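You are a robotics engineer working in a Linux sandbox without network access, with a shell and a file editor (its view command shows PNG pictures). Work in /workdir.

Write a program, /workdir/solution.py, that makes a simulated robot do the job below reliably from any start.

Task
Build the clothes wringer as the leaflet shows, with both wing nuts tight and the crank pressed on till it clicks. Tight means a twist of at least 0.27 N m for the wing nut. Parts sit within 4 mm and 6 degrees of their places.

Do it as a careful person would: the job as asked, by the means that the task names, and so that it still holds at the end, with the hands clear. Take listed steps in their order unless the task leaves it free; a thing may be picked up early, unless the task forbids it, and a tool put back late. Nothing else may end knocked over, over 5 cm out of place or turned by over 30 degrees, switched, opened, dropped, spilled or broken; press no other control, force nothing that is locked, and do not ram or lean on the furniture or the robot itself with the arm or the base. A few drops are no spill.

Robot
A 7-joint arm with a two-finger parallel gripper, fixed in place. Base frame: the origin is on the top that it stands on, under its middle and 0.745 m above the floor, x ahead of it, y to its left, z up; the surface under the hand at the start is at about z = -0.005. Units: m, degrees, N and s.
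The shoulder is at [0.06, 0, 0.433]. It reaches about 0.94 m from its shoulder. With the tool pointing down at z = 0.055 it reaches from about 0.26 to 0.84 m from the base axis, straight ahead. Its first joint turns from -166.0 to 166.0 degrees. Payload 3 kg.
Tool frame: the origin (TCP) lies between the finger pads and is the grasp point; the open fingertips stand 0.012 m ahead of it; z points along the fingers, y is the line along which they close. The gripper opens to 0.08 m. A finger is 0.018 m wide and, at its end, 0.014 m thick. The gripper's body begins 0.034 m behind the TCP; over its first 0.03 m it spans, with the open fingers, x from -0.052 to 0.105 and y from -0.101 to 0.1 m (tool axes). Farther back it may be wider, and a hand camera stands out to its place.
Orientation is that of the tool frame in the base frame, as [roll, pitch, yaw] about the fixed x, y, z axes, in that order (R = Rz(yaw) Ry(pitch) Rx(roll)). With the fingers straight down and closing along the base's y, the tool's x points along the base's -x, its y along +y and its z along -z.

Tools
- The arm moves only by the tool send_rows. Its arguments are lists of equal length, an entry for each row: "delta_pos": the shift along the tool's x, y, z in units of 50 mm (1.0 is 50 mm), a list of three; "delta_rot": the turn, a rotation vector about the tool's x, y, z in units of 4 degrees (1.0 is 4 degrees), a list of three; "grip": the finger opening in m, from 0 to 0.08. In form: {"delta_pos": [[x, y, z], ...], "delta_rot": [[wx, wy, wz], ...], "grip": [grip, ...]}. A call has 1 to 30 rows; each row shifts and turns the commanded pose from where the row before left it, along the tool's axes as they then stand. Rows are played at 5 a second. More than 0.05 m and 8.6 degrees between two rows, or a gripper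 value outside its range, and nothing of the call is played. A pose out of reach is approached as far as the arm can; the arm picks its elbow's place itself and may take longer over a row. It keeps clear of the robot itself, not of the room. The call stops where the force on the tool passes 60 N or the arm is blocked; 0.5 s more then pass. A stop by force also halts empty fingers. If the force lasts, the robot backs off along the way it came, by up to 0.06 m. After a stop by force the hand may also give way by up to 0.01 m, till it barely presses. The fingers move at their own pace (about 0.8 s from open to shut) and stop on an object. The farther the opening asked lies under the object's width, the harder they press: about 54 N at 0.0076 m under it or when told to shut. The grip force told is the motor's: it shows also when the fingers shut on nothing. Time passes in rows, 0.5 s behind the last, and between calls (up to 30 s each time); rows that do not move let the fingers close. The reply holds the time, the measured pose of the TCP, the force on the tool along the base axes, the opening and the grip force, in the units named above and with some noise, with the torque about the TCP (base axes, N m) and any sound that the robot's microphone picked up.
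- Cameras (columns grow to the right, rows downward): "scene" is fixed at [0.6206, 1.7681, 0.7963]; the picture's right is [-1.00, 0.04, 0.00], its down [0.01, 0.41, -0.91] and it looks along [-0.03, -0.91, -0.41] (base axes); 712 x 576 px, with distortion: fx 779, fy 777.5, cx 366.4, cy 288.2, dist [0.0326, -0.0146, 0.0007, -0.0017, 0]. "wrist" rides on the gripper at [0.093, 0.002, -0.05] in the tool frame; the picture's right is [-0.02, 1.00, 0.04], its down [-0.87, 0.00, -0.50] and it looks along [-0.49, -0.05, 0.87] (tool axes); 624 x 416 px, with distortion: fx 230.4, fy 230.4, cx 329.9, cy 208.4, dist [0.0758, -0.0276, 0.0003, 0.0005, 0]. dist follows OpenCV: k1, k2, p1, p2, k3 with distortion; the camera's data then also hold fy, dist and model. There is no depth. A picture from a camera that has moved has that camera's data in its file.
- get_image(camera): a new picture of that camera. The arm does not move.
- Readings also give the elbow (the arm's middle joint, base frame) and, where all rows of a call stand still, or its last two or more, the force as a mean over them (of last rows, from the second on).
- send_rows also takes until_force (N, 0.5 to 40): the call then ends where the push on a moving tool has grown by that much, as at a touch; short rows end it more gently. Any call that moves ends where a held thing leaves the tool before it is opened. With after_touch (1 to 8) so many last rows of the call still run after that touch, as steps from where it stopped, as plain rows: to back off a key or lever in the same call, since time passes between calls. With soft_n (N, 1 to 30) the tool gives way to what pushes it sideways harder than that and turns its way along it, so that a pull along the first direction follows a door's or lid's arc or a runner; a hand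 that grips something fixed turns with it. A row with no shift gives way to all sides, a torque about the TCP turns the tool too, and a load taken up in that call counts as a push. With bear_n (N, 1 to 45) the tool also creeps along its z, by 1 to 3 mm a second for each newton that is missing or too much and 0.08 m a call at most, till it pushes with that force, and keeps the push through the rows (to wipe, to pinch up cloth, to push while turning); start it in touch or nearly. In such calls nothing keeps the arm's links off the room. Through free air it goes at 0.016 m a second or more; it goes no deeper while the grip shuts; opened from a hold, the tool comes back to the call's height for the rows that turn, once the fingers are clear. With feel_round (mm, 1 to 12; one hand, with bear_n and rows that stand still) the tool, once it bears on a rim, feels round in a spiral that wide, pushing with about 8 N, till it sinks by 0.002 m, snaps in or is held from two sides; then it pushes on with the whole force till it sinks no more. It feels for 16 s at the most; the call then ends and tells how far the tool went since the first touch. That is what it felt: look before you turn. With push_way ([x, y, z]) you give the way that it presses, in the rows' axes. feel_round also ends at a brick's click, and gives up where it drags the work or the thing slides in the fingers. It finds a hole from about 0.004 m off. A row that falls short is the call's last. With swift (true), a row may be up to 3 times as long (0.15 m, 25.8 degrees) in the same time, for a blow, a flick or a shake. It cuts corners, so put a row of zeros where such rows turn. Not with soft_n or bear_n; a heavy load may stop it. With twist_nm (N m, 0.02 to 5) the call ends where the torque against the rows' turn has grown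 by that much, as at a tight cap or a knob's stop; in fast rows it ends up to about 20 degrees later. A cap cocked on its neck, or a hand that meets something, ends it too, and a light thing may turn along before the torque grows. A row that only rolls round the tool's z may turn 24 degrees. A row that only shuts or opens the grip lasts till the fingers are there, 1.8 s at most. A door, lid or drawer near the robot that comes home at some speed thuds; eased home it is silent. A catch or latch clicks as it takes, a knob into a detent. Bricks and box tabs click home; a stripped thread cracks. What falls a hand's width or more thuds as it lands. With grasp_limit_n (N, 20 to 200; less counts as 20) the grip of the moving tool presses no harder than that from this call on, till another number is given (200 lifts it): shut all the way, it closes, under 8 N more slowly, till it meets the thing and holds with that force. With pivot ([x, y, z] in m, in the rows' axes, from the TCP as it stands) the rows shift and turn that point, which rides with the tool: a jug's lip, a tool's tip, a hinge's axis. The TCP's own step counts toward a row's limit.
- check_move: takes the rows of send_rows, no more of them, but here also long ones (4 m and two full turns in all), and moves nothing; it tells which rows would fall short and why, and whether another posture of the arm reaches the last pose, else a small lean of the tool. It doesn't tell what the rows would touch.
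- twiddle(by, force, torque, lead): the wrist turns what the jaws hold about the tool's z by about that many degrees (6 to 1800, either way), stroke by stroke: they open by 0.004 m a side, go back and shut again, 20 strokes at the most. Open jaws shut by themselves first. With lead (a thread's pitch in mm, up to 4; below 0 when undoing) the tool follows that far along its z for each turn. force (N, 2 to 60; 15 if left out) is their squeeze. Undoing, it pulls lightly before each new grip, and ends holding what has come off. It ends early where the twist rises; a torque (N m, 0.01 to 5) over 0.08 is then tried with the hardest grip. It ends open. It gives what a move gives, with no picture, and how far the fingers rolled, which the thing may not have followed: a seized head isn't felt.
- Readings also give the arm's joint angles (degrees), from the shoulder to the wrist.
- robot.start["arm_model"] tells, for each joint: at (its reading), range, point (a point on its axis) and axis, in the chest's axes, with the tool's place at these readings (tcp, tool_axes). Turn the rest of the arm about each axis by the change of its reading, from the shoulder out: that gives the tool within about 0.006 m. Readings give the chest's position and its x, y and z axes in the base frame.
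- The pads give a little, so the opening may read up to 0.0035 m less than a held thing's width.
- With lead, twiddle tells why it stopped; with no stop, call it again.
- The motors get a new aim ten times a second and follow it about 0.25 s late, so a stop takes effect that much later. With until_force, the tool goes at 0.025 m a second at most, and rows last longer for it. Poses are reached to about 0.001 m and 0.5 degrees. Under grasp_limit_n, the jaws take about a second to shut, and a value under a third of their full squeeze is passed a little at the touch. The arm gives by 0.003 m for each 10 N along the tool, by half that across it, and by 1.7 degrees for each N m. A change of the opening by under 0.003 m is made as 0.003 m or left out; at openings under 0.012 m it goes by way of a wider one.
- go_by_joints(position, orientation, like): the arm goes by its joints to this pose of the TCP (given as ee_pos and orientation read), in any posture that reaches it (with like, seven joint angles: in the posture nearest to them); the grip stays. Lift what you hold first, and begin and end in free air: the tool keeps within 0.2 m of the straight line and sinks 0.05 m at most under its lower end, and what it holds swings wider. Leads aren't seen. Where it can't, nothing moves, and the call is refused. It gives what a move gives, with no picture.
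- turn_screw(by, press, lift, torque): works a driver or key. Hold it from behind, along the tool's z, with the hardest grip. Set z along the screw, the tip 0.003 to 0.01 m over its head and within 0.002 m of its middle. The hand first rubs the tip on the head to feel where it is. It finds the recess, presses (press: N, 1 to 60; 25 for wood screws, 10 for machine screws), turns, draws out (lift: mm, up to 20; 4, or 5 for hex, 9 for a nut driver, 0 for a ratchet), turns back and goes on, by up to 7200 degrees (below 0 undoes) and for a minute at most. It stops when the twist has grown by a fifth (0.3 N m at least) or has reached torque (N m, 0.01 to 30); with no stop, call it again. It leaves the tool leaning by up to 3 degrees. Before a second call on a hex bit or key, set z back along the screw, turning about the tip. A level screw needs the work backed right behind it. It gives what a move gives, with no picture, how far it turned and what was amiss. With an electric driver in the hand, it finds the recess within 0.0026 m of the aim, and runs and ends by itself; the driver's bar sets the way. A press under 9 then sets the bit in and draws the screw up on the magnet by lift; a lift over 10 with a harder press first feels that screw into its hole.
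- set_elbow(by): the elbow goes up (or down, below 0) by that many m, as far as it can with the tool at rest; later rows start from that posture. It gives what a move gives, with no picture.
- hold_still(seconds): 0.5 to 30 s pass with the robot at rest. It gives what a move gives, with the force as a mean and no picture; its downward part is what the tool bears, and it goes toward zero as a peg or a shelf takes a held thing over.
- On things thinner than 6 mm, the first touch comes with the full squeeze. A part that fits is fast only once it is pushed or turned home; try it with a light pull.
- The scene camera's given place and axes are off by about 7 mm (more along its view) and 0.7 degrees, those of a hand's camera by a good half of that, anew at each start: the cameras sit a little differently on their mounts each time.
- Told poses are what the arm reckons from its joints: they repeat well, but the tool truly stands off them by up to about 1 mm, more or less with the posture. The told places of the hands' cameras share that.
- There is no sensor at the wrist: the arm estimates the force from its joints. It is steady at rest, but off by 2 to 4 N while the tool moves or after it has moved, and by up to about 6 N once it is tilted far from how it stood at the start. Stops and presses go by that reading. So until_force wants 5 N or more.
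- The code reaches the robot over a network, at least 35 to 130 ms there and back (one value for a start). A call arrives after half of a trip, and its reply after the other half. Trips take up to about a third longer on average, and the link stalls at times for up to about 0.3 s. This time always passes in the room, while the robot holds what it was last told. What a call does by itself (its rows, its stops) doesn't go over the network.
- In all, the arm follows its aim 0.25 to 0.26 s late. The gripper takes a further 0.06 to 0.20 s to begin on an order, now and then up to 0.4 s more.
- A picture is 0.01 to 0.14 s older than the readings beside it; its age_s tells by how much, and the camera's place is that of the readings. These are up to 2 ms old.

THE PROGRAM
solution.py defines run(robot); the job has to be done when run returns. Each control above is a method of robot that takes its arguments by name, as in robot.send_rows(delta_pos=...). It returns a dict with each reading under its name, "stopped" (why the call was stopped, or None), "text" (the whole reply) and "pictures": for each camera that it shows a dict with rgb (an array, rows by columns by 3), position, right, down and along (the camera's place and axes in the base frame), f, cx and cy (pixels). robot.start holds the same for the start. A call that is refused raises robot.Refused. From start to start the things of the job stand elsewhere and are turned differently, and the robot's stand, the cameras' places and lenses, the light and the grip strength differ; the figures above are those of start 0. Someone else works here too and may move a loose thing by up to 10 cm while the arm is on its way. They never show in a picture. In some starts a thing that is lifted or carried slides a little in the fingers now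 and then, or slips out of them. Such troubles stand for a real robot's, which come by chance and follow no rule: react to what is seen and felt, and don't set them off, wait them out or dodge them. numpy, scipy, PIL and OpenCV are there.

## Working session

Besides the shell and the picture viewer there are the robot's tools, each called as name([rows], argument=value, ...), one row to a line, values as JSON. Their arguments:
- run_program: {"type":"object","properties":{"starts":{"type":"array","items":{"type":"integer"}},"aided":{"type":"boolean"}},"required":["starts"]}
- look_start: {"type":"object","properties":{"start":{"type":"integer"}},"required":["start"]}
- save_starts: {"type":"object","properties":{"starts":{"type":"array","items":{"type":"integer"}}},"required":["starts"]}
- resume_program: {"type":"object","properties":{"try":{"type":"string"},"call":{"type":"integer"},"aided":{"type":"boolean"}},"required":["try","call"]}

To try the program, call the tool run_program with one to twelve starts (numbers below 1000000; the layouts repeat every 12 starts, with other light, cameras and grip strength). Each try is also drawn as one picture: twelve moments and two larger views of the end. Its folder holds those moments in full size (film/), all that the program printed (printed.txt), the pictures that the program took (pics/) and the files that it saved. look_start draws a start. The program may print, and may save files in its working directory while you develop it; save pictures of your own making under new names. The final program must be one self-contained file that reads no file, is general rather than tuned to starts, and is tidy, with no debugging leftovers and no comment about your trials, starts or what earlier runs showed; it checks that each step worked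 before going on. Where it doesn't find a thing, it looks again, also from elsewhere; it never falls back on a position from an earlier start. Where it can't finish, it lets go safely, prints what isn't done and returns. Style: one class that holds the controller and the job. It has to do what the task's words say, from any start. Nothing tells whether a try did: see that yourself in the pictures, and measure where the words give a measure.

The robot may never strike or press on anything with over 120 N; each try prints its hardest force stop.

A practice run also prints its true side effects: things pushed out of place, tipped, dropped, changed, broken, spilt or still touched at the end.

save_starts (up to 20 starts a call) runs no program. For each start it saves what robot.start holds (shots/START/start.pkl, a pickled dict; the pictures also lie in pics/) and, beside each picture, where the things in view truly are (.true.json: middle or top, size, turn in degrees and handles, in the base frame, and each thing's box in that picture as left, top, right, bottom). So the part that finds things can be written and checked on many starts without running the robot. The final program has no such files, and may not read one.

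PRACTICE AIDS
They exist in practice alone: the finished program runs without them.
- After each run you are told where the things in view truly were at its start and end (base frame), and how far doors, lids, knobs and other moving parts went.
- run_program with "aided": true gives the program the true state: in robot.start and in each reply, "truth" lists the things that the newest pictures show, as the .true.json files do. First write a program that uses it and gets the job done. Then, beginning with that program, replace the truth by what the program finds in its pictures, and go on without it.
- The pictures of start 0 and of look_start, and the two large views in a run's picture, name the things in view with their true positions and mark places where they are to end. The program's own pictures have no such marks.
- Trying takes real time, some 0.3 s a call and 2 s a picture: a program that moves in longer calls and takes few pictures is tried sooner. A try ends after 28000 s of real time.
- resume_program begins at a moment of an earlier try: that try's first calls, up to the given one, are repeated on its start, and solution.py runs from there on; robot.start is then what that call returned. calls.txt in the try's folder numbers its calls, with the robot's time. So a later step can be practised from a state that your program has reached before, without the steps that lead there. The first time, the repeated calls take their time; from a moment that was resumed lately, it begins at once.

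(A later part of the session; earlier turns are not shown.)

run_program(starts=[402,412,413,415,416,417,418,419,420,421,422,423], aided=true)

```text
start 402: the program ran to its end; ended at 1326 s after 683 calls; force stops 0; side effects: none; picture: runs/065_start402/film.png
truly, at the start (base frame, m): drip pan middle [0.614, 0.277, 0.019], turned -30.0 degrees; drive roller middle [0.741, 0.07, 0.032], turned -33.0 degrees; top roller middle [0.671, 0.105, 0.032], turned -33.0 degrees; top bar middle [0.821, -0.038, 0.029], turned -106.0 degrees; feed shelf middle [0.421, 0.393, 0.021], turned -32.0 degrees; bearing fork middle [0.272, 0.286, 0.039], turned 98.0 degrees; pressure block middle [0.331, 0.556, 0.016], turned 180.0 degrees; coil spring middle [0.127, 0.451, 0.009], turned 1.0 degrees; cloth guide middle [0.205, 0.344, 0.02], turned 125.0 degrees; steel washer middle [0.203, 0.466, 0.018], turned -11.0 degrees; bearing fork middle [0.3, 0.332, 0.039], turned 71.0 degrees; pressure block middle [0.204, 0.238, 0.021], turned -110.0 degrees; coil spring middle [0.067, 0.343, 0.009], turned 157.0 degrees; cloth guide middle [0.29, 0.478, 0.02], turned 31.0 degrees; steel washer middle [0.241, 0.529, 0.018], turned 147.0 degrees; wringer crank middle [0.179, 0.544, 0.013], turned -173.0 degrees
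truly, at the end (base frame, m): drip pan middle [0.471, 0.167, 0.031], turned -33.0 degrees; drive roller middle [0.464, 0.171, 0.069], turned 56.0 degrees; top roller middle [0.474, 0.166, 0.107], turned -124.0 degrees; top bar middle [0.47, 0.167, 0.166], turned -33.0 degrees; feed shelf middle [0.5, 0.211, 0.079], turned -34.0 degrees; bearing fork middle [0.559, 0.109, 0.082], turned 146.0 degrees; pressure block middle [0.383, 0.226, 0.126], turned 146.0 degrees; coil spring middle [0.383, 0.226, 0.14], turned -37.0 degrees; cloth guide middle [0.557, 0.174, 0.095], turned 104.0 degrees; steel washer middle [0.547, 0.09, 0.164], turned -101.0 degrees; bearing fork middle [0.383, 0.225, 0.082], turned 146.0 degrees; pressure block middle [0.559, 0.108, 0.126], turned 146.0 degrees; coil spring middle [0.559, 0.109, 0.14], turned 70.0 degrees; cloth guide middle [0.443, 0.25, 0.095], turned 21.0 degrees; steel washer middle [0.394, 0.243, 0.164], turned 129.0 degrees; wringer crank middle [0.34, 0.253, 0.051], turned -120.0 degrees

start 412: the program ran to its end; ended at 1310 s after 674 calls; force stops 0; side effects: none; picture: runs/065_start412/film.png
truly, at the start (base frame, m): drip pan middle [0.624, 0.358, 0.011], turned -34.0 degrees; drive roller middle [0.744, 0.156, 0.024], turned -35.0 degrees; top roller middle [0.673, 0.193, 0.024], turned -35.0 degrees; top bar middle [0.866, 0.082, 0.017], turned 63.0 degrees; feed shelf middle [0.424, 0.504, 0.013], turned 148.0 degrees; bearing fork middle [0.19, 0.342, 0.032], turned -45.0 degrees; pressure block middle [0.313, 0.453, 0.013], turned 85.0 degrees; coil spring middle [0.125, 0.531, 0.001], turned 87.0 degrees; cloth guide middle [0.328, 0.509, 0.012], turned 125.0 degrees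; steel washer middle [0.203, 0.573, 0.01], turned 146.0 degrees; bearing fork middle [0.201, 0.417, 0.032], turned 38.0 degrees; pressure block middle [0.374, 0.608, 0.013], turned -74.0 degrees; coil spring middle [0.174, 0.527, 0.011], turned -114.0 degrees; cloth guide middle [0.241, 0.392, 0.012], turned 71.0 degrees; steel washer middle [0.249, 0.642, 0.01], turned 143.0 degrees; wringer crank middle [0.388, 0.459, 0.034], turned 145.0 degrees
truly, at the end (base frame, m): drip pan middle [0.473, 0.263, 0.023], turned -35.0 degrees; drive roller middle [0.466, 0.267, 0.062], turned 55.0 degrees; top roller middle [0.473, 0.262, 0.101], turned 55.0 degrees; top bar middle [0.472, 0.263, 0.16], turned -35.0 degrees; feed shelf middle [0.503, 0.307, 0.072], turned 145.0 degrees; bearing fork middle [0.56, 0.2, 0.076], turned -35.0 degrees; pressure block middle [0.56, 0.2, 0.12], turned -35.0 degrees; cloth guide middle [0.447, 0.347, 0.089], turned 105.0 degrees; steel washer middle [0.547, 0.183, 0.159], turned 78.0 degrees; bearing fork middle [0.384, 0.323, 0.076], turned 145.0 degrees; pressure block middle [0.384, 0.323, 0.12], turned 145.0 degrees; coil spring middle [0.384, 0.324, 0.134], turned -73.0 degrees; cloth guide middle [0.56, 0.266, 0.089], turned 137.0 degrees; steel washer middle [0.396, 0.342, 0.159], turned 46.0 degrees; wringer crank middle [0.342, 0.353, 0.043], turned -125.0 degrees; wing nut middle [0.547, 0.183, 0.171], turned 97.0 degrees

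start 413: the program ran to its end; ended at 1342 s after 668 calls; force stops 0; side effects: none; picture: runs/065_start413/film.png
truly, at the start (base frame, m): drip pan middle [0.746, 0.127, 0.016], turned -56.0 degrees; drive roller middle [0.789, -0.122, 0.028], turned -52.0 degrees; top roller middle [0.734, -0.067, 0.028], turned 128.0 degrees; top bar middle [0.805, -0.209, 0.027], turned 47.0 degrees; feed shelf middle [0.618, 0.288, 0.017], turned 144.0 degrees; bearing fork middle [0.496, 0.283, 0.035], turned 16.0 degrees; pressure block middle [0.405, 0.2, 0.018], turned 76.0 degrees; coil spring middle [0.305, 0.45, 0.007], turned 22.0 degrees; cloth guide middle [0.498, 0.374, 0.017], turned 35.0 degrees; steel washer middle [0.418, 0.404, 0.015], turned 113.0 degrees; bearing fork middle [0.417, 0.319, 0.035], turned -66.0 degrees; pressure block middle [0.576, 0.386, 0.018], turned 170.0 degrees; coil spring middle [0.333, 0.408, 0.007], turned -94.0 degrees; cloth guide middle [0.332, 0.23, 0.017], turned 146.0 degrees; steel washer middle [0.474, 0.453, 0.015], turned -47.0 degrees; wringer crank middle [0.595, 0.225, 0.015], turned 151.0 degrees
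truly, at the end (base frame, m): drip pan middle [0.571, 0.048, 0.027], turned 128.0 degrees; drive roller middle [0.567, 0.055, 0.064], turned 38.0 degrees; top roller middle [0.571, 0.048, 0.101], turned -142.0 degrees; top bar middle [0.571, 0.048, 0.157], turned 128.0 degrees; feed shelf middle [0.612, 0.08, 0.074], turned 128.0 degrees; bearing fork middle [0.509, 0.128, 0.077], turned 128.0 degrees; pressure block middle [0.634, -0.032, 0.119], turned 128.0 degrees; cloth guide middle [0.653, 0.028, 0.089], turned 25.0 degrees; steel washer middle [0.618, -0.045, 0.155], turned -164.0 degrees; bearing fork middle [0.635, -0.032, 0.077], turned -52.0 degrees; pressure block middle [0.509, 0.128, 0.119], turned 128.0 degrees; cloth guide middle [0.571, 0.132, 0.089], turned 146.0 degrees; steel washer middle [0.524, 0.141, 0.155], turned 9.0 degrees; wringer crank middle [0.479, 0.167, 0.046], turned 37.0 degrees; wing nut middle [0.618, -0.044, 0.167], turned 26.0 degrees; wing nut middle [0.525, 0.141, 0.167], turned 24.0 degrees

start 415: the program ran to its end; ended at 981 s after 458 calls; force stops 0; side effects: the hand isn't clear of wr upper; picture: runs/065_start415/film.png
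truly, at the start (base frame, m): drip pan middle [0.501, -0.464, 0.017], turned -94.0 degrees; drive roller middle [0.365, -0.639, 0.029], turned 81.0 degrees; top roller middle [0.368, -0.564, 0.029], turned 81.0 degrees; top bar middle [0.279, -0.807, 0.018], turned 40.0 degrees; feed shelf middle [0.526, -0.255, 0.019], turned -98.0 degrees; bearing fork middle [0.251, -0.095, 0.01], turned 174.0 degrees; pressure block middle [0.438, -0.126, 0.019], turned 131.0 degrees; coil spring middle [0.399, 0.035, 0.008], turned -90.0 degrees; cloth guide middle [0.295, -0.139, 0.018], turned 64.0 degrees; steel washer middle [0.491, -0.02, 0.016], turned -113.0 degrees; bearing fork middle [0.33, -0.135, 0.037], turned 111.0 degrees; pressure block middle [0.43, -0.051, 0.019], turned -6.0 degrees; coil spring middle [0.479, 0.057, 0.008], turned -19.0 degrees; cloth guide middle [0.373, 0.013, 0.018], turned -91.0 degrees; steel washer middle [0.562, -0.031, 0.016], turned 75.0 degrees; wringer crank middle [0.604, -0.245, 0.012], turned 81.0 degrees
truly, at the end (base frame, m): drip pan middle [0.344, -0.367, 0.028], turned -99.0 degrees; drive roller middle [0.345, -0.359, 0.064], turned -9.0 degrees; top roller middle [0.345, -0.367, 0.101], turned -9.0 degrees; top bar middle [0.337, -0.515, 0.022], turned -11.0 degrees; feed shelf middle [0.526, -0.255, 0.019], turned -98.0 degrees; bearing fork middle [0.328, -0.466, 0.077], turned -99.0 degrees; pressure block middle [0.36, -0.269, 0.119], turned 80.0 degrees; coil spring middle [0.328, -0.466, 0.132], turned -132.0 degrees; cloth guide middle [0.295, -0.139, 0.018], turned 64.0 degrees; steel washer middle [0.491, -0.02, 0.016], turned -113.0 degrees; bearing fork middle [0.36, -0.269, 0.077], turned 81.0 degrees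; pressure block middle [0.328, -0.466, 0.119], turned 81.0 degrees; coil spring middle [0.36, -0.269, 0.132], turned -33.0 degrees; cloth guide middle [0.373, 0.013, 0.018], turned -91.0 degrees; steel washer middle [0.562, -0.031, 0.016], turned 75.0 degrees; wringer crank middle [0.604, -0.245, 0.012], turned 81.0 degrees
~^^^^^^^^^^^^^^^^^^^^^^^^^^^
  File "solution.py", line 978, in play
    self.note(self.robot.send_rows(delta_pos=shifts, delta_rot=turns, grip=grips, **options))
              ~~~~~~~~~~~~~~~~~~~~^^^^^^^^^^^^^^^^^^^^^^^^^^^^^^^^^^^^^^^^^^^^^^^^^^^^^^^^^^
  File "solution.py", line 2268, in call
    if self.calls - _LAST[0] > _LAST[1]: _LAST[0] = 10**9; raise RuntimeError('step cap')
                                                           ^^^^^^^^^^^^^^^^^^^^^^^^^^^^^^
RuntimeError: step cap

start 416: the program ran to its end; ended at 1357 s after 672 calls; force stops 0; side effects: none; picture: runs/065_start416/film.png
truly, at the start (base frame, m): drip pan middle [0.71, 0.178, 0.014], turned 134.0 degrees; drive roller middle [0.755, -0.067, 0.026], turned 130.0 degrees; top roller middle [0.699, -0.015, 0.026], turned 130.0 degrees; top bar middle [0.901, -0.091, 0.022], turned 25.0 degrees; feed shelf middle [0.587, 0.323, 0.015], turned 129.0 degrees; bearing fork middle [0.284, 0.328, 0.033], turned -8.0 degrees; pressure block middle [0.322, 0.22, 0.015], turned -176.0 degrees; coil spring middle [0.327, 0.418, 0.014], turned -29.0 degrees; cloth guide middle [0.567, 0.42, 0.005], turned 69.0 degrees; steel washer middle [0.364, 0.445, 0.012], turned 130.0 degrees; bearing fork middle [0.383, 0.259, 0.033], turned 106.0 degrees; pressure block middle [0.444, 0.339, 0.015], turned 156.0 degrees; coil spring middle [0.266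, 0.469, 0.004], turned 166.0 degrees; cloth guide middle [0.432, 0.444, 0.015], turned -35.0 degrees; steel washer middle [0.417, 0.493, 0.012], turned -40.0 degrees; wringer crank middle [0.506, 0.298, 0.035], turned 130.0 degrees
truly, at the end (base frame, m): drip pan middle [0.533, 0.097, 0.025], turned -50.0 degrees; drive roller middle [0.527, 0.103, 0.061], turned 40.0 degrees; top roller middle [0.532, 0.097, 0.098], turned 40.0 degrees; top bar middle [0.532, 0.098, 0.154], turned 130.0 degrees; feed shelf middle [0.572, 0.13, 0.071], turned 130.0 degrees; bearing fork middle [0.467, 0.174, 0.074], turned 130.0 degrees; pressure block middle [0.597, 0.019, 0.116], turned 130.0 degrees; cloth guide middle [0.614, 0.079, 0.087], turned 73.0 degrees; steel washer middle [0.582, 0.006, 0.153], turned -131.0 degrees; bearing fork middle [0.597, 0.019, 0.074], turned -50.0 degrees; pressure block middle [0.467, 0.174, 0.116], turned 130.0 degrees; cloth guide middle [0.53, 0.181, 0.087], turned -40.0 degrees; steel washer middle [0.483, 0.188, 0.153], turned -134.0 degrees; wringer crank middle [0.436, 0.212, 0.044], turned 39.0 degrees; wing nut middle [0.483, 0.188, 0.165], turned 110.0 degrees; wing nut middle [0.581, 0.006, 0.165], turned -71.0 degrees

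start 417: the program ran to its end; ended at 1285 s after 681 calls; force stops 0; side effects: none; picture: runs/065_start417/film.png
truly, at the start (base frame, m): drip pan middle [0.636, 0.405, 0.02], turned -33.0 degrees; drive roller middle [0.759, 0.176, 0.033], turned -33.0 degrees; top roller middle [0.686, 0.211, 0.033], turned 147.0 degrees; top bar middle [0.877, 0.068, 0.024], turned -69.0 degrees; feed shelf middle [0.446, 0.498, 0.022], turned -36.0 degrees; bearing fork middle [0.279, 0.471, 0.04], turned 154.0 degrees; pressure block middle [0.335, 0.427, 0.022], turned -93.0 degrees; coil spring middle [0.151, 0.484, 0.02], turned 63.0 degrees; cloth guide middle [0.355, 0.654, 0.011], turned 150.0 degrees; steel washer middle [0.214, 0.558, 0.019], turned -37.0 degrees; bearing fork middle [0.121, 0.403, 0.04], turned -83.0 degrees; pressure block middle [0.227, 0.365, 0.022], turned -29.0 degrees; coil spring middle [0.163, 0.513, 0.02], turned -41.0 degrees; cloth guide middle [0.293, 0.365, 0.021], turned -175.0 degrees; steel washer middle [0.248, 0.624, 0.019], turned 169.0 degrees; wringer crank middle [0.398, 0.459, 0.042], turned 147.0 degrees
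truly, at the end (base frame, m): drip pan middle [0.489, 0.268, 0.032], turned 148.0 degrees; drive roller middle [0.482, 0.272, 0.07], turned 58.0 degrees; top roller middle [0.49, 0.267, 0.108], turned -122.0 degrees; top bar middle [0.488, 0.268, 0.166], turned 147.0 degrees; feed shelf middle [0.516, 0.313, 0.08], turned -32.0 degrees; bearing fork middle [0.399, 0.324, 0.083], turned -32.0 degrees; pressure block middle [0.399, 0.324, 0.127], turned -32.0 degrees; coil spring middle [0.399, 0.325, 0.14], turned -124.0 degrees; cloth guide middle [0.574, 0.277, 0.096], turned 9.0 degrees; steel washer middle [0.41, 0.342, 0.165], turned 48.0 degrees; bearing fork middle [0.577, 0.212, 0.083], turned -33.0 degrees; pressure block middle [0.577, 0.212, 0.127], turned -32.0 degrees; cloth guide middle [0.458, 0.35, 0.096], turned 147.0 degrees; steel washer middle [0.564, 0.194, 0.165], turned 79.0 degrees; wringer crank middle [0.357, 0.351, 0.051], turned -122.0 degrees; wing nut middle [0.41, 0.343, 0.177], turned 147.0 degrees

start 418: the program ran to its end; ended at 1309 s after 677 calls; force stops 0; side effects: none; picture: runs/065_start418/film.png
truly, at the start (base frame, m): drip pan middle [0.685, 0.152, 0.014], turned -45.0 degrees; drive roller middle [0.748, -0.07, 0.026], turned -47.0 degrees; top roller middle [0.69, -0.021, 0.026], turned -47.0 degrees; top bar middle [0.834, -0.201, 0.019], turned 167.0 degrees; feed shelf middle [0.54, 0.324, 0.015], turned -47.0 degrees; bearing fork middle [0.465, 0.44, 0.033], turned 76.0 degrees; pressure block middle [0.37, 0.404, 0.015], turned -70.0 degrees; coil spring middle [0.148, 0.377, 0.004], turned 17.0 degrees; cloth guide middle [0.423, 0.387, 0.014], turned 53.0 degrees; steel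 washer middle [0.324, 0.424, 0.012], turned -56.0 degrees; bearing fork middle [0.211, 0.285, 0.033], turned -50.0 degrees; pressure block middle [0.317, 0.301, 0.015], turned -151.0 degrees; coil spring middle [0.243, 0.468, 0.004], turned -148.0 degrees; cloth guide middle [0.402, 0.321, 0.014], turned 97.0 degrees; steel washer middle [0.38, 0.473, 0.012], turned 153.0 degrees; wringer crank middle [0.487, 0.253, 0.012], turned 60.0 degrees
truly, at the end (base frame, m): drip pan middle [0.516, 0.083, 0.025], turned -48.0 degrees; drive roller middle [0.511, 0.088, 0.062], turned 42.0 degrees; top roller middle [0.518, 0.081, 0.099], turned -138.0 degrees; top bar middle [0.516, 0.083, 0.155], turned -48.0 degrees; feed shelf middle [0.554, 0.118, 0.072], turned -47.0 degrees; bearing fork middle [0.448, 0.158, 0.075], turned -48.0 degrees; pressure block middle [0.448, 0.158, 0.117], turned 132.0 degrees; coil spring middle [0.585, 0.008, 0.13], turned -22.0 degrees; cloth guide middle [0.599, 0.069, 0.087], turned 59.0 degrees; steel washer middle [0.57, -0.007, 0.154], turned -141.0 degrees; bearing fork middle [0.585, 0.007, 0.075], turned -48.0 degrees; pressure block middle [0.585, 0.008, 0.117], turned 132.0 degrees; coil spring middle [0.448, 0.158, 0.13], turned -180.0 degrees; cloth guide middle [0.509, 0.167, 0.087], turned 97.0 degrees; steel washer middle [0.462, 0.172, 0.154], turned -115.0 degrees; wringer crank middle [0.415, 0.194, 0.044], turned -138.0 degrees

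start 419: the program ran to its end; ended at 1505 s after 756 calls; force stops 0; side effects: none; picture: runs/065_start419/film.png
truly, at the start (base frame, m): drip pan middle [0.691, 0.351, 0.017], turned -18.0 degrees; drive roller middle [0.796, 0.12, 0.029], turned -35.0 degrees; top roller middle [0.728, 0.155, 0.029], turned -35.0 degrees; top bar middle [0.887, 0.004, 0.022], turned -133.0 degrees; feed shelf middle [0.504, 0.447, 0.019], turned -40.0 degrees; bearing fork middle [0.322, 0.477, 0.037], turned 162.0 degrees; pressure block middle [0.201, 0.31, 0.013], turned -88.0 degrees; coil spring middle [0.223, 0.502, 0.008], turned 10.0 degrees; cloth guide middle [0.337, 0.313, 0.018], turned 137.0 degrees; steel washer middle [0.285, 0.513, 0.016], turned 156.0 degrees; bearing fork middle [0.358, 0.402, 0.037], turned -73.0 degrees; pressure block middle [0.45, 0.576, 0.01], turned -88.0 degrees; coil spring middle [0.187, 0.523, 0.008], turned -81.0 degrees; cloth guide middle [0.388, 0.449, 0.018], turned 70.0 degrees; steel washer middle [0.324, 0.577, 0.016], turned 151.0 degrees; wringer crank middle [0.554, 0.484, 0.014], turned -23.0 degrees
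truly, at the end (base frame, m): drip pan middle [0.537, 0.22, 0.028], turned 145.0 degrees; drive roller middle [0.531, 0.225, 0.065], turned 55.0 degrees; top roller middle [0.537, 0.219, 0.102], turned 55.0 degrees; top bar middle [0.537, 0.219, 0.159], turned 145.0 degrees; feed shelf middle [0.566, 0.262, 0.075], turned 145.0 degrees; bearing fork middle [0.454, 0.277, 0.078], turned -35.0 degrees; pressure block middle [0.621, 0.162, 0.12], turned -35.0 degrees; coil spring middle [0.621, 0.162, 0.134], turned -86.0 degrees; cloth guide middle [0.621, 0.224, 0.091], turned 80.0 degrees; steel washer middle [0.609, 0.145, 0.157], turned 62.0 degrees; bearing fork middle [0.621, 0.162, 0.078], turned -35.0 degrees; pressure block middle [0.453, 0.278, 0.12], turned 145.0 degrees; coil spring middle [0.453, 0.278, 0.134], turned -148.0 degrees; cloth guide middle [0.513, 0.3, 0.091], turned 77.0 degrees; steel washer middle [0.466, 0.295, 0.157], turned -126.0 degrees; wringer crank middle [0.414, 0.306, 0.047], turned 54.0 degrees

start 420: the program ran to its end; ended at 1487 s after 746 calls; force stops 0; side effects: none; picture: runs/065_start420/film.png
truly, at the start (base frame, m): drip pan middle [0.708, 0.144, 0.015], turned 120.0 degrees; drive roller middle [0.678, -0.04, 0.027], turned -55.0 degrees; top roller middle [0.73, -0.097, 0.027], turned -55.0 degrees; top bar middle [0.868, -0.186, 0.017], turned 43.0 degrees; feed shelf middle [0.58, 0.323, 0.016], turned -60.0 degrees; bearing fork middle [0.291, 0.291, 0.035], turned -57.0 degrees; pressure block middle [0.299, 0.206, 0.011], turned 30.0 degrees; coil spring middle [0.249, 0.446, 0.005], turned 77.0 degrees; cloth guide middle [0.535, 0.442, 0.016], turned 93.0 degrees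; steel washer middle [0.375, 0.459, 0.014], turned -73.0 degrees; bearing fork middle [0.237, 0.334, 0.035], turned -123.0 degrees; pressure block middle [0.353, 0.33, 0.017], turned 44.0 degrees; coil spring middle [0.303, 0.425, 0.015], turned -110.0 degrees; cloth guide middle [0.415, 0.337, 0.016], turned 105.0 degrees; steel washer middle [0.439, 0.495, 0.014], turned -51.0 degrees; wringer crank middle [0.538, 0.262, 0.014], turned -54.0 degrees
truly, at the end (base frame, m): drip pan middle [0.52, 0.087, 0.026], turned -55.0 degrees; drive roller middle [0.515, 0.094, 0.064], turned 35.0 degrees; top roller middle [0.519, 0.086, 0.101], turned 35.0 degrees; top bar middle [0.519, 0.088, 0.158], turned 125.0 degrees; feed shelf middle [0.562, 0.118, 0.074], turned -56.0 degrees; bearing fork middle [0.46, 0.172, 0.077], turned 125.0 degrees; pressure block middle [0.578, 0.003, 0.12], turned 125.0 degrees; coil spring middle [0.46, 0.173, 0.133], turned 59.0 degrees; cloth guide middle [0.524, 0.173, 0.09], turned 87.0 degrees; steel washer middle [0.56, -0.008, 0.157], turned -167.0 degrees; bearing fork middle [0.578, 0.003, 0.077], turned 125.0 degrees; pressure block middle [0.46, 0.172, 0.12], turned -55.0 degrees; cloth guide middle [0.601, 0.063, 0.09], turned 83.0 degrees; steel washer middle [0.478, 0.185, 0.157], turned -136.0 degrees; wringer crank middle [0.433, 0.214, 0.046], turned 35.0 degrees; wing nut middle [0.561, -0.008, 0.169], turned -47.0 degrees

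start 421: the program ran to its end; ended at 1303 s after 676 calls; force stops 0; side effects: none; picture: runs/065_start421/film.png
truly, at the start (base frame, m): drip pan middle [0.791, 0.096, 0.017], turned 123.0 degrees; drive roller middle [0.809, -0.142, 0.029], turned -49.0 degrees; top roller middle [0.753, -0.093, 0.029], turned -49.0 degrees; top bar middle [0.884, -0.198, 0.028], turned -148.0 degrees; feed shelf middle [0.609, 0.25, 0.019], turned -68.0 degrees; bearing fork middle [0.351, 0.233, 0.036], turned -90.0 degrees; pressure block middle [0.437, 0.164, 0.019], turned 44.0 degrees; coil spring middle [0.346, 0.379, 0.008], turned 106.0 degrees; cloth guide middle [0.483, 0.279, 0.018], turned 167.0 degrees; steel washer middle [0.41, 0.352, 0.016], turned 131.0 degrees; bearing fork middle [0.57, 0.385, 0.027], turned 77.0 degrees; pressure block middle [0.46, 0.231, 0.019], turned 0.0 degrees; coil spring middle [0.326, 0.418, 0.008], turned 64.0 degrees; cloth guide middle [0.63, 0.32, 0.007], turned 122.0 degrees; steel washer middle [0.461, 0.402, 0.016], turned -35.0 degrees; wringer crank middle [0.566, 0.184, 0.016], turned 18.0 degrees
truly, at the end (base frame, m): drip pan middle [0.585, 0.013, 0.028], turned -48.0 degrees; drive roller middle [0.579, 0.019, 0.064], turned 41.0 degrees; top roller middle [0.586, 0.013, 0.101], turned 41.0 degrees; top bar middle [0.585, 0.014, 0.156], turned -48.0 degrees; feed shelf middle [0.623, 0.047, 0.074], turned -49.0 degrees; bearing fork middle [0.65, -0.061, 0.077], turned -49.0 degrees; pressure block middle [0.65, -0.062, 0.119], turned 131.0 degrees; cloth guide middle [0.581, 0.096, 0.089], turned 174.0 degrees; steel washer middle [0.636, -0.075, 0.155], turned 20.0 degrees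; bearing fork middle [0.518, 0.089, 0.077], turned -49.0 degrees; pressure block middle [0.519, 0.089, 0.119], turned -49.0 degrees; coil spring middle [0.519, 0.089, 0.131], turned 67.0 degrees; cloth guide middle [0.666, -0.002, 0.089], turned -11.0 degrees; steel washer middle [0.535, 0.102, 0.155], turned 64.0 degrees; wringer crank middle [0.487, 0.124, 0.047], turned 41.0 degrees; wing nut middle [0.636, -0.075, 0.166], turned 85.0 degrees

start 422: the program ran to its end; ended at 1385 s after 720 calls; force stops 0; side effects: none; picture: runs/065_start422/film.png
truly, at the start (base frame, m): drip pan middle [0.697, 0.041, 0.012], turned -57.0 degrees; drive roller middle [0.723, -0.204, 0.024], turned -57.0 degrees; top roller middle [0.673, -0.144, 0.024], turned -57.0 degrees; top bar middle [0.781, -0.35, 0.012], turned 33.0 degrees; feed shelf middle [0.583, 0.218, 0.013], turned -57.0 degrees; bearing fork middle [0.453, 0.283, 0.032], turned 17.0 degrees; pressure block middle [0.392, 0.217, 0.014], turned 90.0 degrees; coil spring middle [0.342, 0.333, 0.012], turned -67.0 degrees; cloth guide middle [0.44, 0.184, 0.013], turned -38.0 degrees; steel washer middle [0.383, 0.368, 0.01], turned -39.0 degrees; bearing fork middle [0.209, 0.207, 0.003], turned 80.0 degrees; pressure block middle [0.308, 0.199, 0.014], turned 63.0 degrees; coil spring middle [0.283, 0.316, 0.012], turned -168.0 degrees; cloth guide middle [0.532, 0.359, 0.013], turned -2.0 degrees; steel washer middle [0.45, 0.412, 0.01], turned 147.0 degrees; wringer crank middle [0.632, 0.27, 0.006], turned 116.0 degrees
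truly, at the end (base frame, m): drip pan middle [0.516, -0.008, 0.023], turned -57.0 degrees; drive roller middle [0.512, -0.001, 0.061], turned 33.0 degrees; top roller middle [0.518, -0.008, 0.099], turned -147.0 degrees; top bar middle [0.517, -0.008, 0.157], turned 123.0 degrees; feed shelf middle [0.561, 0.02, 0.071], turned -57.0 degrees; bearing fork middle [0.461, 0.079, 0.074], turned 123.0 degrees; pressure block middle [0.461, 0.079, 0.117], turned 123.0 degrees; coil spring middle [0.461, 0.08, 0.131], turned -86.0 degrees; cloth guide middle [0.597, -0.037, 0.087], turned -54.0 degrees; steel washer middle [0.555, -0.107, 0.155], turned -125.0 degrees; bearing fork middle [0.573, -0.096, 0.074], turned -57.0 degrees; pressure block middle [0.573, -0.096, 0.117], turned 123.0 degrees; coil spring middle [0.574, -0.096, 0.131], turned 171.0 degrees; cloth guide middle [0.524, 0.077, 0.087], turned -43.0 degrees; steel washer middle [0.478, 0.091, 0.155], turned 56.0 degrees; wringer crank middle [0.433, 0.121, 0.043], turned -146.0 degrees

start 423: the program ran to its end; ended at 883 s after 426 calls; force stops 0; side effects: none; picture: runs/065_start423/film.png
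truly, at the start (base frame, m): drip pan middle [0.624, 0.22, 0.011], turned -44.0 degrees; drive roller middle [0.71, -0.005, 0.024], turned 137.0 degrees; top roller middle [0.647, 0.04, 0.024], turned 137.0 degrees; top bar middle [0.867, -0.047, 0.015], turned -124.0 degrees; feed shelf middle [0.469, 0.383, 0.013], turned -32.0 degrees; bearing fork middle [0.328, 0.325, 0.031], turned 83.0 degrees; pressure block middle [0.227, 0.255, 0.013], turned 176.0 degrees; coil spring middle [0.179, 0.47, 0.001], turned -172.0 degrees; cloth guide middle [0.151, 0.297, 0.012], turned -6.0 degrees; steel washer middle [0.24, 0.461, 0.01], turned -51.0 degrees; bearing fork middle [0.303, 0.265, 0.031], turned -58.0 degrees; pressure block middle [0.368, 0.376, 0.013], turned 48.0 degrees; coil spring middle [0.131, 0.454, 0.001], turned 1.0 degrees; cloth guide middle [0.166, 0.341, 0.012], turned 123.0 degrees; steel washer middle [0.296, 0.52, 0.01], turned -59.0 degrees; wringer crank middle [0.464, 0.293, 0.01], turned 54.0 degrees
truly, at the end (base frame, m): drip pan middle [0.462, 0.132, 0.023], turned -43.0 degrees; drive roller middle [0.455, 0.139, 0.06], turned 47.0 degrees; top roller middle [0.461, 0.132, 0.098], turned 47.0 degrees; top bar middle [0.597, 0.361, 0.005], turned -58.0 degrees; feed shelf middle [0.35, 0.428, 0.005], turned 90.0 degrees; bearing fork middle [0.385, 0.203, 0.074], turned -43.0 degrees; pressure block middle [0.538, 0.062, 0.117], turned 137.0 degrees; coil spring middle [0.386, 0.203, 0.13], turned 149.0 degrees; cloth guide middle [0.151, 0.297, 0.012], turned -6.0 degrees; steel washer middle [0.24, 0.461, 0.01], turned -51.0 degrees; bearing fork middle [0.538, 0.061, 0.074], turned 137.0 degrees; pressure block middle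 [0.385, 0.203, 0.117], turned -43.0 degrees; coil spring middle [0.539, 0.062, 0.13], turned -39.0 degrees; cloth guide middle [0.166, 0.341, 0.012], turned 123.0 degrees; steel washer middle [0.296, 0.52, 0.01], turned -59.0 degrees; wringer crank middle [0.464, 0.293, 0.01], turned 54.0 degrees
FAILED 9 bar
```

```bash
cd /workdir && cp bak/solution_064.py solution.py && ls runs/065_start415 runs/065_start423 && awk '/== CHECK 9 /{f=1} f' runs/065_start423/log.txt | grep -v "^  shot" | cut -c1-230 | head -150
```

```text
runs/065_start415:
calls.txt
film
film.png
log.txt
pics
printed.txt
shots
solution.py
states
tiles

runs/065_start423:
calls.txt
film
film.png
log.txt
pics
printed.txt
shots
solution.py
states
tiles
== CHECK 9 call 244 real 1136 cpu 125 sim 506.3
plan bar moves 2 cost 18.8 at [-416.5 -143.5    0.4] up [0.  0.3 1. ] l26 h279 > l28 h16 drop 0 w40 G[-31.3  11.9  23.9] PINCH
travel [-408.3 -164.5  109.2] [195, 110] False
  play 12  at [-407.7 -165.5  108.2] err [ 0.2  1.1 -1. ] 0.43 [0.8, 0.3, 0.9] open 0.0523 q [2.0, 75.0, -15.0, 49.0, 48.0, 52.0, -86.0] 
travel [-416.6 -111.1   63.2] [110, 64] False
  play 3  at [-416.1 -110.9   62.8] err [-0.5  0.3 -0.5] 0.37 [-1.7, 2.6, 0.3] open 0.0523 q [0.0, 75.0, -15.0, 56.0, 53.0, 49.0, -95.0] 
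inspect bar 0.36 (0.27, 0.65, 0.39) moved [-0.1 -0.3  0.4] 1.0 TRUE[ 47.9 -25.5  11.2] tilt 0
LOST bar
travel [-366.8  -99.6  199.4] [64, 200] False
  play 16  at [-366.8  -99.7  199.4] err [ 0.1  0.1 -0.1] 0.31 [-1.4, 0.7, 0.4] open 0.08 q [14.0, 53.0, -24.0, 76.0, 23.0, 55.0, -142.0] 
travel [-366.8  -99.6  199.4] [200, 200] False
  play 13  at [-366.6 -100.2  199.4] err [ 0.3  0.6 -0.1] 0.41 [-1.3, 3.3, 3.1] open 0.08 q [22.0, 57.0, -37.0, 75.0, 36.0, 59.0, -68.0] 
travel [-366.8  -99.6  199.4] [200, 200] False
  play 14  at [-366.2  -99.9  199.5] err [-0.2  0.7  0. ] 0.12 [-3.0, 0.3, 0.8] open 0.08 q [28.0, 62.0, -46.0, 75.0, 46.0, 63.0, 9.0] 
travel [-366.8  -99.6  199.4] [200, 200] False
  play 16  at [-366.7 -100.   198.7] err [ 0.2  0.4 -0.8] 0.26 [-0.8, 0.8, 0.1] open 0.08 q [33.0, 69.0, -58.0, 74.0, 58.0, 68.0, 105.0] 
SEEK bar 4 [(np.float64(0.89), array([-468.9, -118.3,  -10.1])), (np.float64(0.89), array([-468.9, -118.3,  -10.2])), (np.float64(0.39), array([-625.4,  -99.5,  -10.1]))]
plan bar moves 2 cost 18.8 at [-468.9 -118.3  -10.1] up [ 0. -0.  1.] l19 h283 > l16 h13 drop 0 w17 G[-37.4   1.8  32.7] 
travel [-454.  -136.1   86.5] [200, 110] False
  play 30  at [-453.3 -136.3   86.8] err [-0.3  0.6  0.4] 0.3 [-0.6, 0.6, -0.2] open 0.0293 q [6.0, 82.0, -26.0, 44.0, 48.0, 45.0, -86.0] 
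  play 1  at [-453.1 -136.    86.1] err [-0.7  0.5 -0.3] 0.24 [-0.4, 0.6, 0.2] open 0.0293 q [6.0, 82.0, -26.0, 44.0, 48.0, 45.0, -86.0] 
travel [-468.1  -80.1   50.3] [87, 80] False
  play 4  at [-468.1  -79.4   49.4] err [-0.5 -0.4 -0.9] 0.12 [0.8, 0.0, 0.2] open 0.0293 q [4.0, 82.0, -26.0, 50.0, 54.0, 42.0, -96.0] 
inspect bar 0.69 (0.53, 0.95, 0.32) moved [-0.2  0.   0. ] 1.2 TRUE[-0.4 -0.1  0.7] tilt 0
  play 2  at [-472.   -81.3   37.6] err [ 0.3 -0.2 -0.5] 0.37 [-0.1, 0.9, 0.2] open 0.0293 q [2.0, 87.0, -27.0, 42.0, 52.0, 45.0, -92.0] 
  play 7 {'until_force': 9} at [-472.9  -80.3   25.1] err [-0.6 -0.2 -0.9] 0.24 [1.3, 1.9, 1.9] open 0.0293 q [-1.0, 91.0, -27.0, 36.0, 51.0, 46.0, -90.0] 
  play 2 {'until_force': 9} at [-473.9  -81.7   23.4] err [-0.3  0.3 -0.1] 0.16 [-0.6, 1.4, 0.7] open 0.0293 q [-1.0, 92.0, -27.0, 34.0, 51.0, 46.0, -90.0] 
  play 2 {'grasp_limit_n': 200} at [-474.9  -81.9   25.9] err [ 0.5 -0.2  2.4] 0.21 [-0.5, 0.9, 5.3] open 0.0168 q [-1.0, 92.0, -27.0, 34.0, 51.0, 46.0, -90.0] 
took bar width 17.4 16.8 [1.5 1.5 2.8] 66.4
  play 6  at [-474.1  -81.6   47.9] err [-0.3  0.1 -0.6] 0.21 [-0.8, 0.2, -0.8] open 0.0166 q [2.0, 85.0, -26.0, 44.0, 52.0, 45.0, -93.0] 
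travel [-137.  -190.1   49.4] [110, 110] False
  play 24  at [-136.5 -190.1   53.6] err [-0.4  0.3 -0.8] 0.35 [-0.1, 1.6, -0.6] open 0.0166 q [27.0, 61.0, -17.0, 82.0, 33.0, 55.0, -156.0] 
  play 3 {'until_force': 10} at [-137.2 -189.6   49.6] err [-0.5 -0.3 -0.5] 0.19 [-1.5, 2.8, -0.3] open 0.0166 q [27.0, 61.0, -16.0, 83.0, 33.0, 54.0, -156.0] 
hold bar 5.5 [-1.8  0.2 -4.1] [-0.5 -0.4  0.2] [0.28, 0.45] TRUE[-0.2 -0.6 -3.5] tilt 1 TRUE[ 0.3 -0.4  1. ] tilt 1
SLID
REPLAN True True False
travel [-137.4 -190.2   45.2] [51, 51] False
  play 2  at [-137.2 -189.6   49.7] err [-0.5 -0.2 -0.5] 0.37 [-1.5, 2.6, -0.5] open 0.0166 q [27.0, 61.0, -16.0, 83.0, 33.0, 54.0, -156.0] 
  play 3 {'until_force': 10} at [-137.3 -190.7   45.2] err [-0.3  0.2 -0.5] 0.14 [-1.8, 2.7, 1.3] open 0.0166 q [26.0, 61.0, -16.0, 82.0, 33.0, 53.0, -157.0] 
hold bar 0.4 [-0.   0.1 -0. ] [-0.3 -0.   0. ] [0.46, 0.46] TRUE[-0.8 -0.6  1.2] tilt 1 TRUE[-0.8 -0.5  1.2] tilt 1
  play 9 {'until_force': 7} at [-137.5 -190.2   31.7] err [-0.3  0.1  1. ] 0.54 [-1.6, 1.9, 3.0] open 0.0166 q [26.0, 63.0, -15.0, 81.0, 33.0, 53.0, -157.0] 
  play 2  at [-137.4 -189.9   30.1] err [-0.5  0.  -0.6] 0.34 [-0.9, 0.8, -0.8] open 0.0227 q [26.0, 63.0, -16.0, 81.0, 33.0, 53.0, -156.0] 
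  play 9  at [-137.6 -189.8   60.9] err [-0.8  0.1 -0.4] 0.26 [0.1, 0.7, -1.7] open 0.0227 q [26.0, 59.0, -16.0, 84.0, 32.0, 54.0, -156.0] 
plan bar moves 1 cost 5.3 at [-101.1 -182.    -0.5] up [0. 0. 1.] l0 h13 > l0 h360 drop 0 w16 G[ 0.   0.  28.7] 
travel [ -42.6 -169.    83.3] [110, 110] False
  play 9  at [ -42.1 -168.7   82.6] err [-0.5  0.1 -0.7] 0.3 [-0.8, 0.3, 3.6] open 0.0287 q [44.0, 46.0, -20.0, 112.0, 32.0, 28.0, -149.0] 
travel [-101.1 -182.1   60.3] [84, 61] False
  play 3  at [-101.1 -181.5   59.6] err [-0.5 -0.4 -0.7] 0.14 [-0.6, 3.4, 1.7] open 0.0287 q [38.0, 53.0, -19.0, 102.0, 30.0, 31.0, -151.0] 
  review crank 1 0.66
inspect bar 0.82 (0.61, 0.93, 0.08) moved [ 0.1 -0.1 -0. ] 0.4 TRUE[-0.4 -0.1  0.4] tilt 0
  play 2  at [-101.2 -182.3   47.9] err [-0.5 -0.2 -0.4] 0.23 [-1.3, -0.7, 3.0] open 0.0287 q [38.0, 55.0, -19.0, 100.0, 32.0, 31.0, -152.0] 
  play 8 {'until_force': 9} at [-101.7 -182.1   31.2] err [-0.2 -0.5 -0.4] 0.23 [-0.4, 1.1, -0.2] open 0.0287 q [37.0, 57.0, -18.0, 99.0, 32.0, 30.0, -152.0] 
  play 2 {'until_force': 9} at [-100.6 -182.3   27.8] err [-0.6  0.1 -0.8] 0.42 [-0.1, 2.3, -0.3] open 0.0287 q [37.0, 57.0, -18.0, 99.0, 32.0, 29.0, -152.0] 
  play 2 {'grasp_limit_n': 200} at [-100.7 -182.2   28.1] err [-0.6  0.  -0.5] 0.31 [-0.6, 2.8, 0.2] open 0.0168 q [37.0, 57.0, -18.0, 99.0, 32.0, 28.0, -152.0] 
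took bar width 16.4 16.8 [ 0.6  0.3 -0.1] 65.7
  play 6  at [-100.8 -182.2   53.2] err [-0.5 -0.1 -0.4] 0.31 [-1.2, 1.8, -0.5] open 0.0168 q [38.0, 54.0, -19.0, 101.0, 31.0, 30.0, -152.0] 
travel [  0.6  -0.  211.7] [110, 250] False
  play 13  at [-25.2 -46.5 212.2] err [50.5 16.7 -4.5] 3.27 [-0.3, 2.4, 0.4] open 0.0 q [58.0, 14.0, -37.0, 142.0, 19.0, 27.0, -136.0] stopped in row 9: the held thing left the tool; the commanded pose is now the measured one
DROPPED bar 0.0 0.0168
travel [-25.2 -46.3 199.5] [213, 200] False
  play 14  at [-25.6 -46.3 199.8] err [ 0.3 -0.3  0.3] 0.23 [-1.2, 2.1, 1.4] open 0.0797 q [17.0, 13.0, 1.0, 142.0, -0.0, 25.0, -209.0] 
travel [-25.2 -46.3 199.5] [200, 200] False
  play 16  at [-24.7 -46.  199.7] err [-0.5  0.1  0.2] 0.25 [-1.3, 1.3, 1.1] open 0.0797 q [34.0, 14.0, -14.0, 142.0, 8.0, 25.0, -115.0] 
travel [-25.2 -46.3 199.5] [200, 200] False
  play 14  at [-24.7 -46.  199.1] err [-0.5  0.1 -0.4] 0.26 [0.5, 1.7, 0.2] open 0.0797 q [45.0, 14.0, -24.0, 142.0, 14.0, 25.0, -39.0] 
travel [-25.2 -46.3 199.5] [200, 200] False
  play 14  at [-24.9 -46.4 199.7] err [-0.1  0.3  0.2] 0.32 [-2.2, 1.6, 2.5] open 0.0797 q [62.0, 18.0, -40.0, 141.0, 26.0, 27.0, 33.0] 
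travel [  50. -120.  130.] [200, 151] False
  play 20  at [  50.2 -120.7  149.9] err [ 0.3  0.6 -0.1] 0.2 [-1.2, 1.0, 2.6] open 0.0797 q [39.0, 25.0, -8.0, 133.0, 9.0, 22.0, -74.0] 
  play 8 {'until_force': 10} at [  49.7 -119.5  130.3] err [ 0.1 -0.1  0.3] 0.31 [1.6, 2.5, 1.5] open 0.0797 q [38.0, 28.0, -7.0, 133.0, 9.0, 20.0, -74.0] 
travel [ -50. -120.  130.] [151, 131] False
  play 17  at [ -50.  -119.9  130.4] err [-0.1  0.   0.4] 0.18 [-0.6, 1.8, 0.9] open 0.0797 q [48.0, 36.0, -26.0, 123.0, 33.0, 28.0, -0.0] 
  review shelf 3 0.82
  review crank 2 0.47
SEEK bar 6 [(np.float64(0.99), array([ -35.2, -151.8,   26.6])), (np.float64(0.66), array([-287.9, -267.6,   29.4]))]
travel [ -34.3 -142.3  165.8] [131, 167] False
  play 7  at [ -34.5 -142.3  166.1] err [ 0.1 -0.1  0.3] 0.16 [-2.1, -1.0, 1.0] open 0.0797 q [59.0, 35.0, -35.0, 122.0, 36.0, 34.0, 31.0] 
travel [ -34.3 -142.3  165.8] [167, 167] False
  play 14  at [ -35.1 -142.3  165.6] err [ 0.6 -0.5 -0.2] 0.33 [-1.8, 1.3, 0.6] open 0.0797 q [43.0, 30.0, -20.0, 123.0, 20.0, 30.0, -39.0] 
travel [ -34.3 -142.3  165.8] [167, 167] False
  play 14  at [ -34.7 -141.8  165.8] err [ 0.  -0.6  0. ] 0.22 [-0.7, 1.9, 1.9] open 0.0797 q [27.0, 28.0, -5.0, 124.0, 4.0, 28.0, -108.0] 
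EXAMINE bar 3
inspect bar 0.98 (0.75, 0.94, 0.01) moved [ 0.  -0.2  0.1] 0.1 TRUE[-0.3  0.1  0.4] tilt 138
plan shelf moves 1 cost 6.7 at [ 164.3 -189.5    7.7] up [-0.  0.  1.] l8 h190 > l8 h313 drop 0 w35 G[ 1.3  0.  13.7] 
travel [ 133.5 -195.    71.5] [167, 110] False
  play 24  at [ 133.4 -195.    70.9] err [ 0.1  0.  -0.6] 0.15 [-1.8, 1.3, 1.0] open 0.0467 q [69.0, 47.0, -26.0, 115.0, 44.0, 27.0, 43.0] 
travel [ 162.9 -189.1   48.5] [72, 49] False
  play 3  at [ 163.4 -189.4   49.2] err [-0.1  0.6  0.7] 0.24 [-0.6, 0.8, 1.0] open 0.0467 q [63.0, 48.0, -18.0, 114.0, 49.0, 29.0, 38.0] 
  review crank 1 0.56
  review nut 1 0.79
inspect shelf 0.96 (0.75, 0.93, 0.08) moved [-0.2  0.  -0.2] 0.9 TRUE[ 0.2 -0.1  0.2] tilt 0
  play 2  at [ 162.3 -190.    36.6] err [0.8 0.3 0.1] 0.14 [-1.4, 0.3, 0.2] open 0.0467 q [64.0, 50.0, -19.0, 112.0, 50.0, 30.0, 37.0] 
  play 7 {'until_force': 9} at [ 163.5 -189.1   24.1] err [0.2 0.2 0.1] 0.38 [-1.0, 1.3, 1.3] open 0.0467 q [63.0, 52.0, -18.0, 111.0, 51.0, 30.0, 37.0] 
  play 2 {'until_force': 9} at [ 163.2 -189.3   21.5] err [0.  0.  0.5] 0.3 [0.6, 0.5, 1.7] open 0.0467 q [63.0, 52.0, -18.0, 111.0, 51.0, 29.0, 37.0] 
  play 2 {'grasp_limit_n': 200} at [ 163.2 -189.3   21.5] err [0.  0.  0.5] 0.28 [0.3, 0.3, 2.0] open 0.0335 q [63.0, 52.0, -18.0, 111.0, 51.0, 29.0, 37.0] 
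took shelf width 34.7 33.5 [-0.1  0.3  0.4] 66.3
  play 6  at [ 163.  -189.4   46. ] err [ 0.1 -0.1  0. ] 0.28 [-1.7, 2.9, 1.0] open 0.0335 q [64.0, 49.0, -20.0, 113.0, 49.0, 30.0, 38.0] 
travel [ 284.  -142.5   27.5] [110, 110] False
  play 25  at [ 284.  -142.4   37.7] err [-0.1 -0.2  0.2] 0.32 [-2.7, 1.3, 1.0] open 0.0335 q [68.0, 44.0, -10.0, 122.0, 9.0, 21.0, -37.0] 
  play 6 {'until_force': 10} at [ 283.8 -142.7   27.7] err [ 0.2 -0.2  0.3] 0.2 [-0.5, 1.8, 1.2] open 0.0335 q [68.0, 46.0, -9.0, 121.0, 8.0, 20.0, -37.0] 
hold shelf 0.5 [-0. -0. -0.] [ 0.   0.  -0.3] [0.72, 0.72] TRUE[-0.4 -0.3  0.5] tilt 0 TRUE[-0.4 -0.4  0.5] tilt 0
  play 9 {'until_force': 7} at [ 283.7 -142.6   13.9] err [ 0.5 -0.4  1.7] 0.35 [-1.4, 1.3, 1.8] open 0.0335 q [68.0, 48.0, -9.0, 120.0, 8.0, 19.0, -37.0] stopped in row 9: the force on the tool changed by as much as was asked; th
  play 2  at [ 283.7 -142.6   13.8] err [ 0.   0.  -0.1] 0.0 [-1.4, 1.2, 2.0] open 0.0395 q [68.0, 48.0, -9.0, 120.0, 8.0, 19.0, -37.0] 
  play 8  at [ 283.7 -143.2   39.5] err [0.4 0.4 0.5] 0.0 [-1.1, 1.3, 0.0] open 0.0395 q [68.0, 44.0, -10.0, 122.0, 8.0, 21.0, -37.0] 
NO PLAN bar
DRAG bar [13.1 58.5  0. ]
  play 2  at [ 283.6 -143.1   39.3] err [0.4 0.3 0.3] 0.0 [-0.9, 1.0, 0.0] open 0.0 q [68.0, 44.0, -10.0, 122.0, 8.0, 21.0, -37.0] 
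travel [ -35.8 -137.6   69.2] [110, 110] False
  play 14  at [ -36.5 -137.9   79. ] err [ 0.7 -0.2 -0.1] 0.21 [-1.6, -1.1, 1.5] open 0.0 q [21.0, 40.0, 1.0, 120.0, -1.0, 20.0, -115.0] 
  play 6 {'until_force': 10} at [ -35.9 -137.9   69.6] err [0.7 0.  0.4] 0.38 [-3.5, 4.4, 3.0] open 0.0 q [21.0, 42.0, 1.0, 120.0, -1.0, 19.0, -115.0] 
  play 30 {'until_force': 6} at [ -35.3 -137.5   57.4] err [ 0.2  0.2 16.7] 0.24 [-1.9, 2.5, 2.4] open 0.0 q [22.0, 43.0, 0.0, 119.0, -2.0, 18.0, -114.0] stopped in row 17: the force on the tool changed by as much as was asked; th
  play 3  at [ -35.4 -138.2   57.2] err [0.5 0.4 5.8] 0.22 [-5.7, 1.1, 16.4] open 0.0 q [21.0, 44.0, 0.0, 118.0, -2.0, 18.0, -114.0] 
  play 17 {'until_force': 25} at [  -6.8 -189.8   50.7] err [ 1.3 -0.7 -0.7] 0.22 [-0.2, 0.9, 1.4] open 0.0 q [26.0, 48.0, 1.0, 110.0, -2.0, 22.0, -109.0] 
  play 7  at [  -6.3 -189.8   81.1] err [ 0.9 -0.4 -0.3] 0.22 [-0.4, -0.5, 3.1] open 0.0 q [25.0, 43.0, 1.0, 112.0, -2.0, 24.0, -109.0] 
travel [  -6.3 -189.7  199.3] [82, 200] False
  play 15  at [  -7.1 -189.3  199.7] err [ 0.3 -0.9  0.3] 0.33 [-1.9, 1.3, 0.8] open 0.08 q [5.0, 30.0, 22.0, 116.0, -18.0, 36.0, -189.0] 
travel [  -6.3 -189.7  199.3] [200, 200] False
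  play 16  at [  -7.  -189.7  199.3] err [ 0.5 -0.5 -0.1] 0.33 [-0.6, 2.4, 1.4] open 0.08 q [23.0, 28.0, 4.0, 117.0, -2.0, 35.0, -99.0] 
travel [  -6.3 -189.7  199.3] [200, 200] False
  play 14  at [  -6.8 -189.9  198.7] err [ 0.5 -0.3 -0.7] 0.41 [0.8, 1.2, 2.2] open 0.08 q [38.0, 28.0, -12.0, 117.0, 10.0, 35.0, -28.0] 
travel [  -6.3 -189.7  199.3] [200, 200] False
  play 14  at [  -6.5 -190.1  199.1] err [ 0.4  0.1 -0.3] 0.25 [-0.5, 1.8, 1.7] open 0.08 q [53.0, 31.0, -27.0, 116.0, 22.0, 37.0, 44.0] 
  review shelf 3 0.88
  review crank 3 0.68
SEEK bar 4 [(np.float64(1.0), array([ -31.6, -161. ,   28.5]))]
travel [ -31.7 -160.9  164.1] [200, 165] False
  play 3  at [ -32.4 -161.   163.3] err [ 0.6 -0.4 -0.8] 0.25 [-1.5, -0.1, 0.6] open 0.08 q [49.0, 33.0, -24.0, 119.0, 25.0, 32.0, 39.0] 
travel [ -31.7 -160.9  164.1] [165, 165] False
  play 14  at [ -31.8 -160.9  164.4] err [ 0.1 -0.1  0.3] 0.19 [-1.6, 0.6, 3.8] open 0.08 q [33.0, 31.0, -10.0, 120.0, 10.0, 30.0, -31.0] 
travel [ -31.7 -160.9  164.1] [165, 165] False
  play 14  at [ -31.5 -161.   163.3] err [-0.1  0.2 -0.8] 0.15 [-1.4, 1.6, 3.4] open 0.08 q [16.0, 31.0, 7.0, 120.0, -7.0, 30.0, -99.0] 
EXAMINE bar 3
inspect bar 0.97 (0.74, 0.9, 0.01) moved [ 0.  -0.1 -0.2] 1.6 TRUE[ 0.2 -0.5  0.3] tilt 180
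NO PLAN bar
DRAG bar [-44.1  40.6   0. ]
  play 2  at [ -31.6 -161.1  163.3] err [ 0.   0.2 -0.6] 0.13 [-1.3, 1.6, 3.6] open 0.0 q [16.0, 31.0, 7.0, 120.0, -7.0, 30.0, -99.0] 
travel [ -32.8 -158.6   40.6] [165, 57] False
  play 12  at [ -32.9 -158.3   55.4] err [-0.1 -0.3 -0.1] 0.07 [-0.2, 2.8, 1.7] open 0.0 q [6.0, 47.0, 14.0, 114.0, -27.0, 23.0, -155.0] 
  play 7 {'until_force': 10} at [ -32.1 -159.6   40.4] err [ 0.2  0.9 -0.2] 0.21 [-0.7, 2.3, 4.0] open 0.0 q [7.0, 49.0, 13.0, 112.0, -28.0, 22.0, -155.0] 
  play 25 {'until_force': 6} at [ -32.4 -159.7   40.2] err [ 0.6  2.  20.6] 0.37 [-0.9, 2.6, 3.8] open 0.0 q [7.0, 49.0, 13.0, 112.0, -28.0, 22.0, -155.0] stopped in row 4: the force on the tool changed by as much as was asked; th
  play 3  at [ -32.4 -159.8   40.1] err [0.1 0.1 5.9] 0.0 [-4.7, 0.4, 17.5] open 0.0 q [7.0, 49.0, 13.0, 112.0, -28.0, 22.0, -155.0] 
  play 18 {'until_force': 25} at [  27.7 -160.9   40.6] err [0.7 1.  6.4] 0.14 [-0.5, 1.4, 13.6] open 0.0 q [13.0, 47.0, 13.0, 116.0, -30.0, 19.0, -148.0] 
  play 7  at [  28.  -159.    64.3] err [-0.8 -0.2  0.1] 0.0 [-2.7, 0.9, 1.1] open 0.0 q [11.0, 44.0, 14.0, 119.0, -29.0, 21.0, -148.0] 
travel [  28.  -158.9  199.4] [65, 200] False
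  play 7  at [  28.8 -158.   199.6] err [-1.2 -0.2  0.2] 0.19 [-2.5, 0.8, 1.8] open 0.0797 q [-4.0, 27.0, 31.0, 125.0, -25.0, 34.0, -182.0] 
travel [  28.  -158.9  199.4] [200, 200] False
  play 16  at [  28.4 -157.8  199.1] err [-1.  -0.6 -0.3] 0.25 [0.2, 0.2, 1.3] open 0.0797 q [14.0, 24.0, 15.0, 126.0, -11.0, 32.0, -92.0] 
travel [  28.  -158.9  199.4] [200, 200] False
  play 14  at [  28.6 -158.3  199.7] err [-0.9 -0.1  0.3] 0.21 [-1.9, 1.8, -0.4] open 0.0797 q [30.0, 23.0, -1.0, 126.0, 1.0, 31.0, -19.0] 
travel [  28.  -158.9  199.4] [200, 200] False
```

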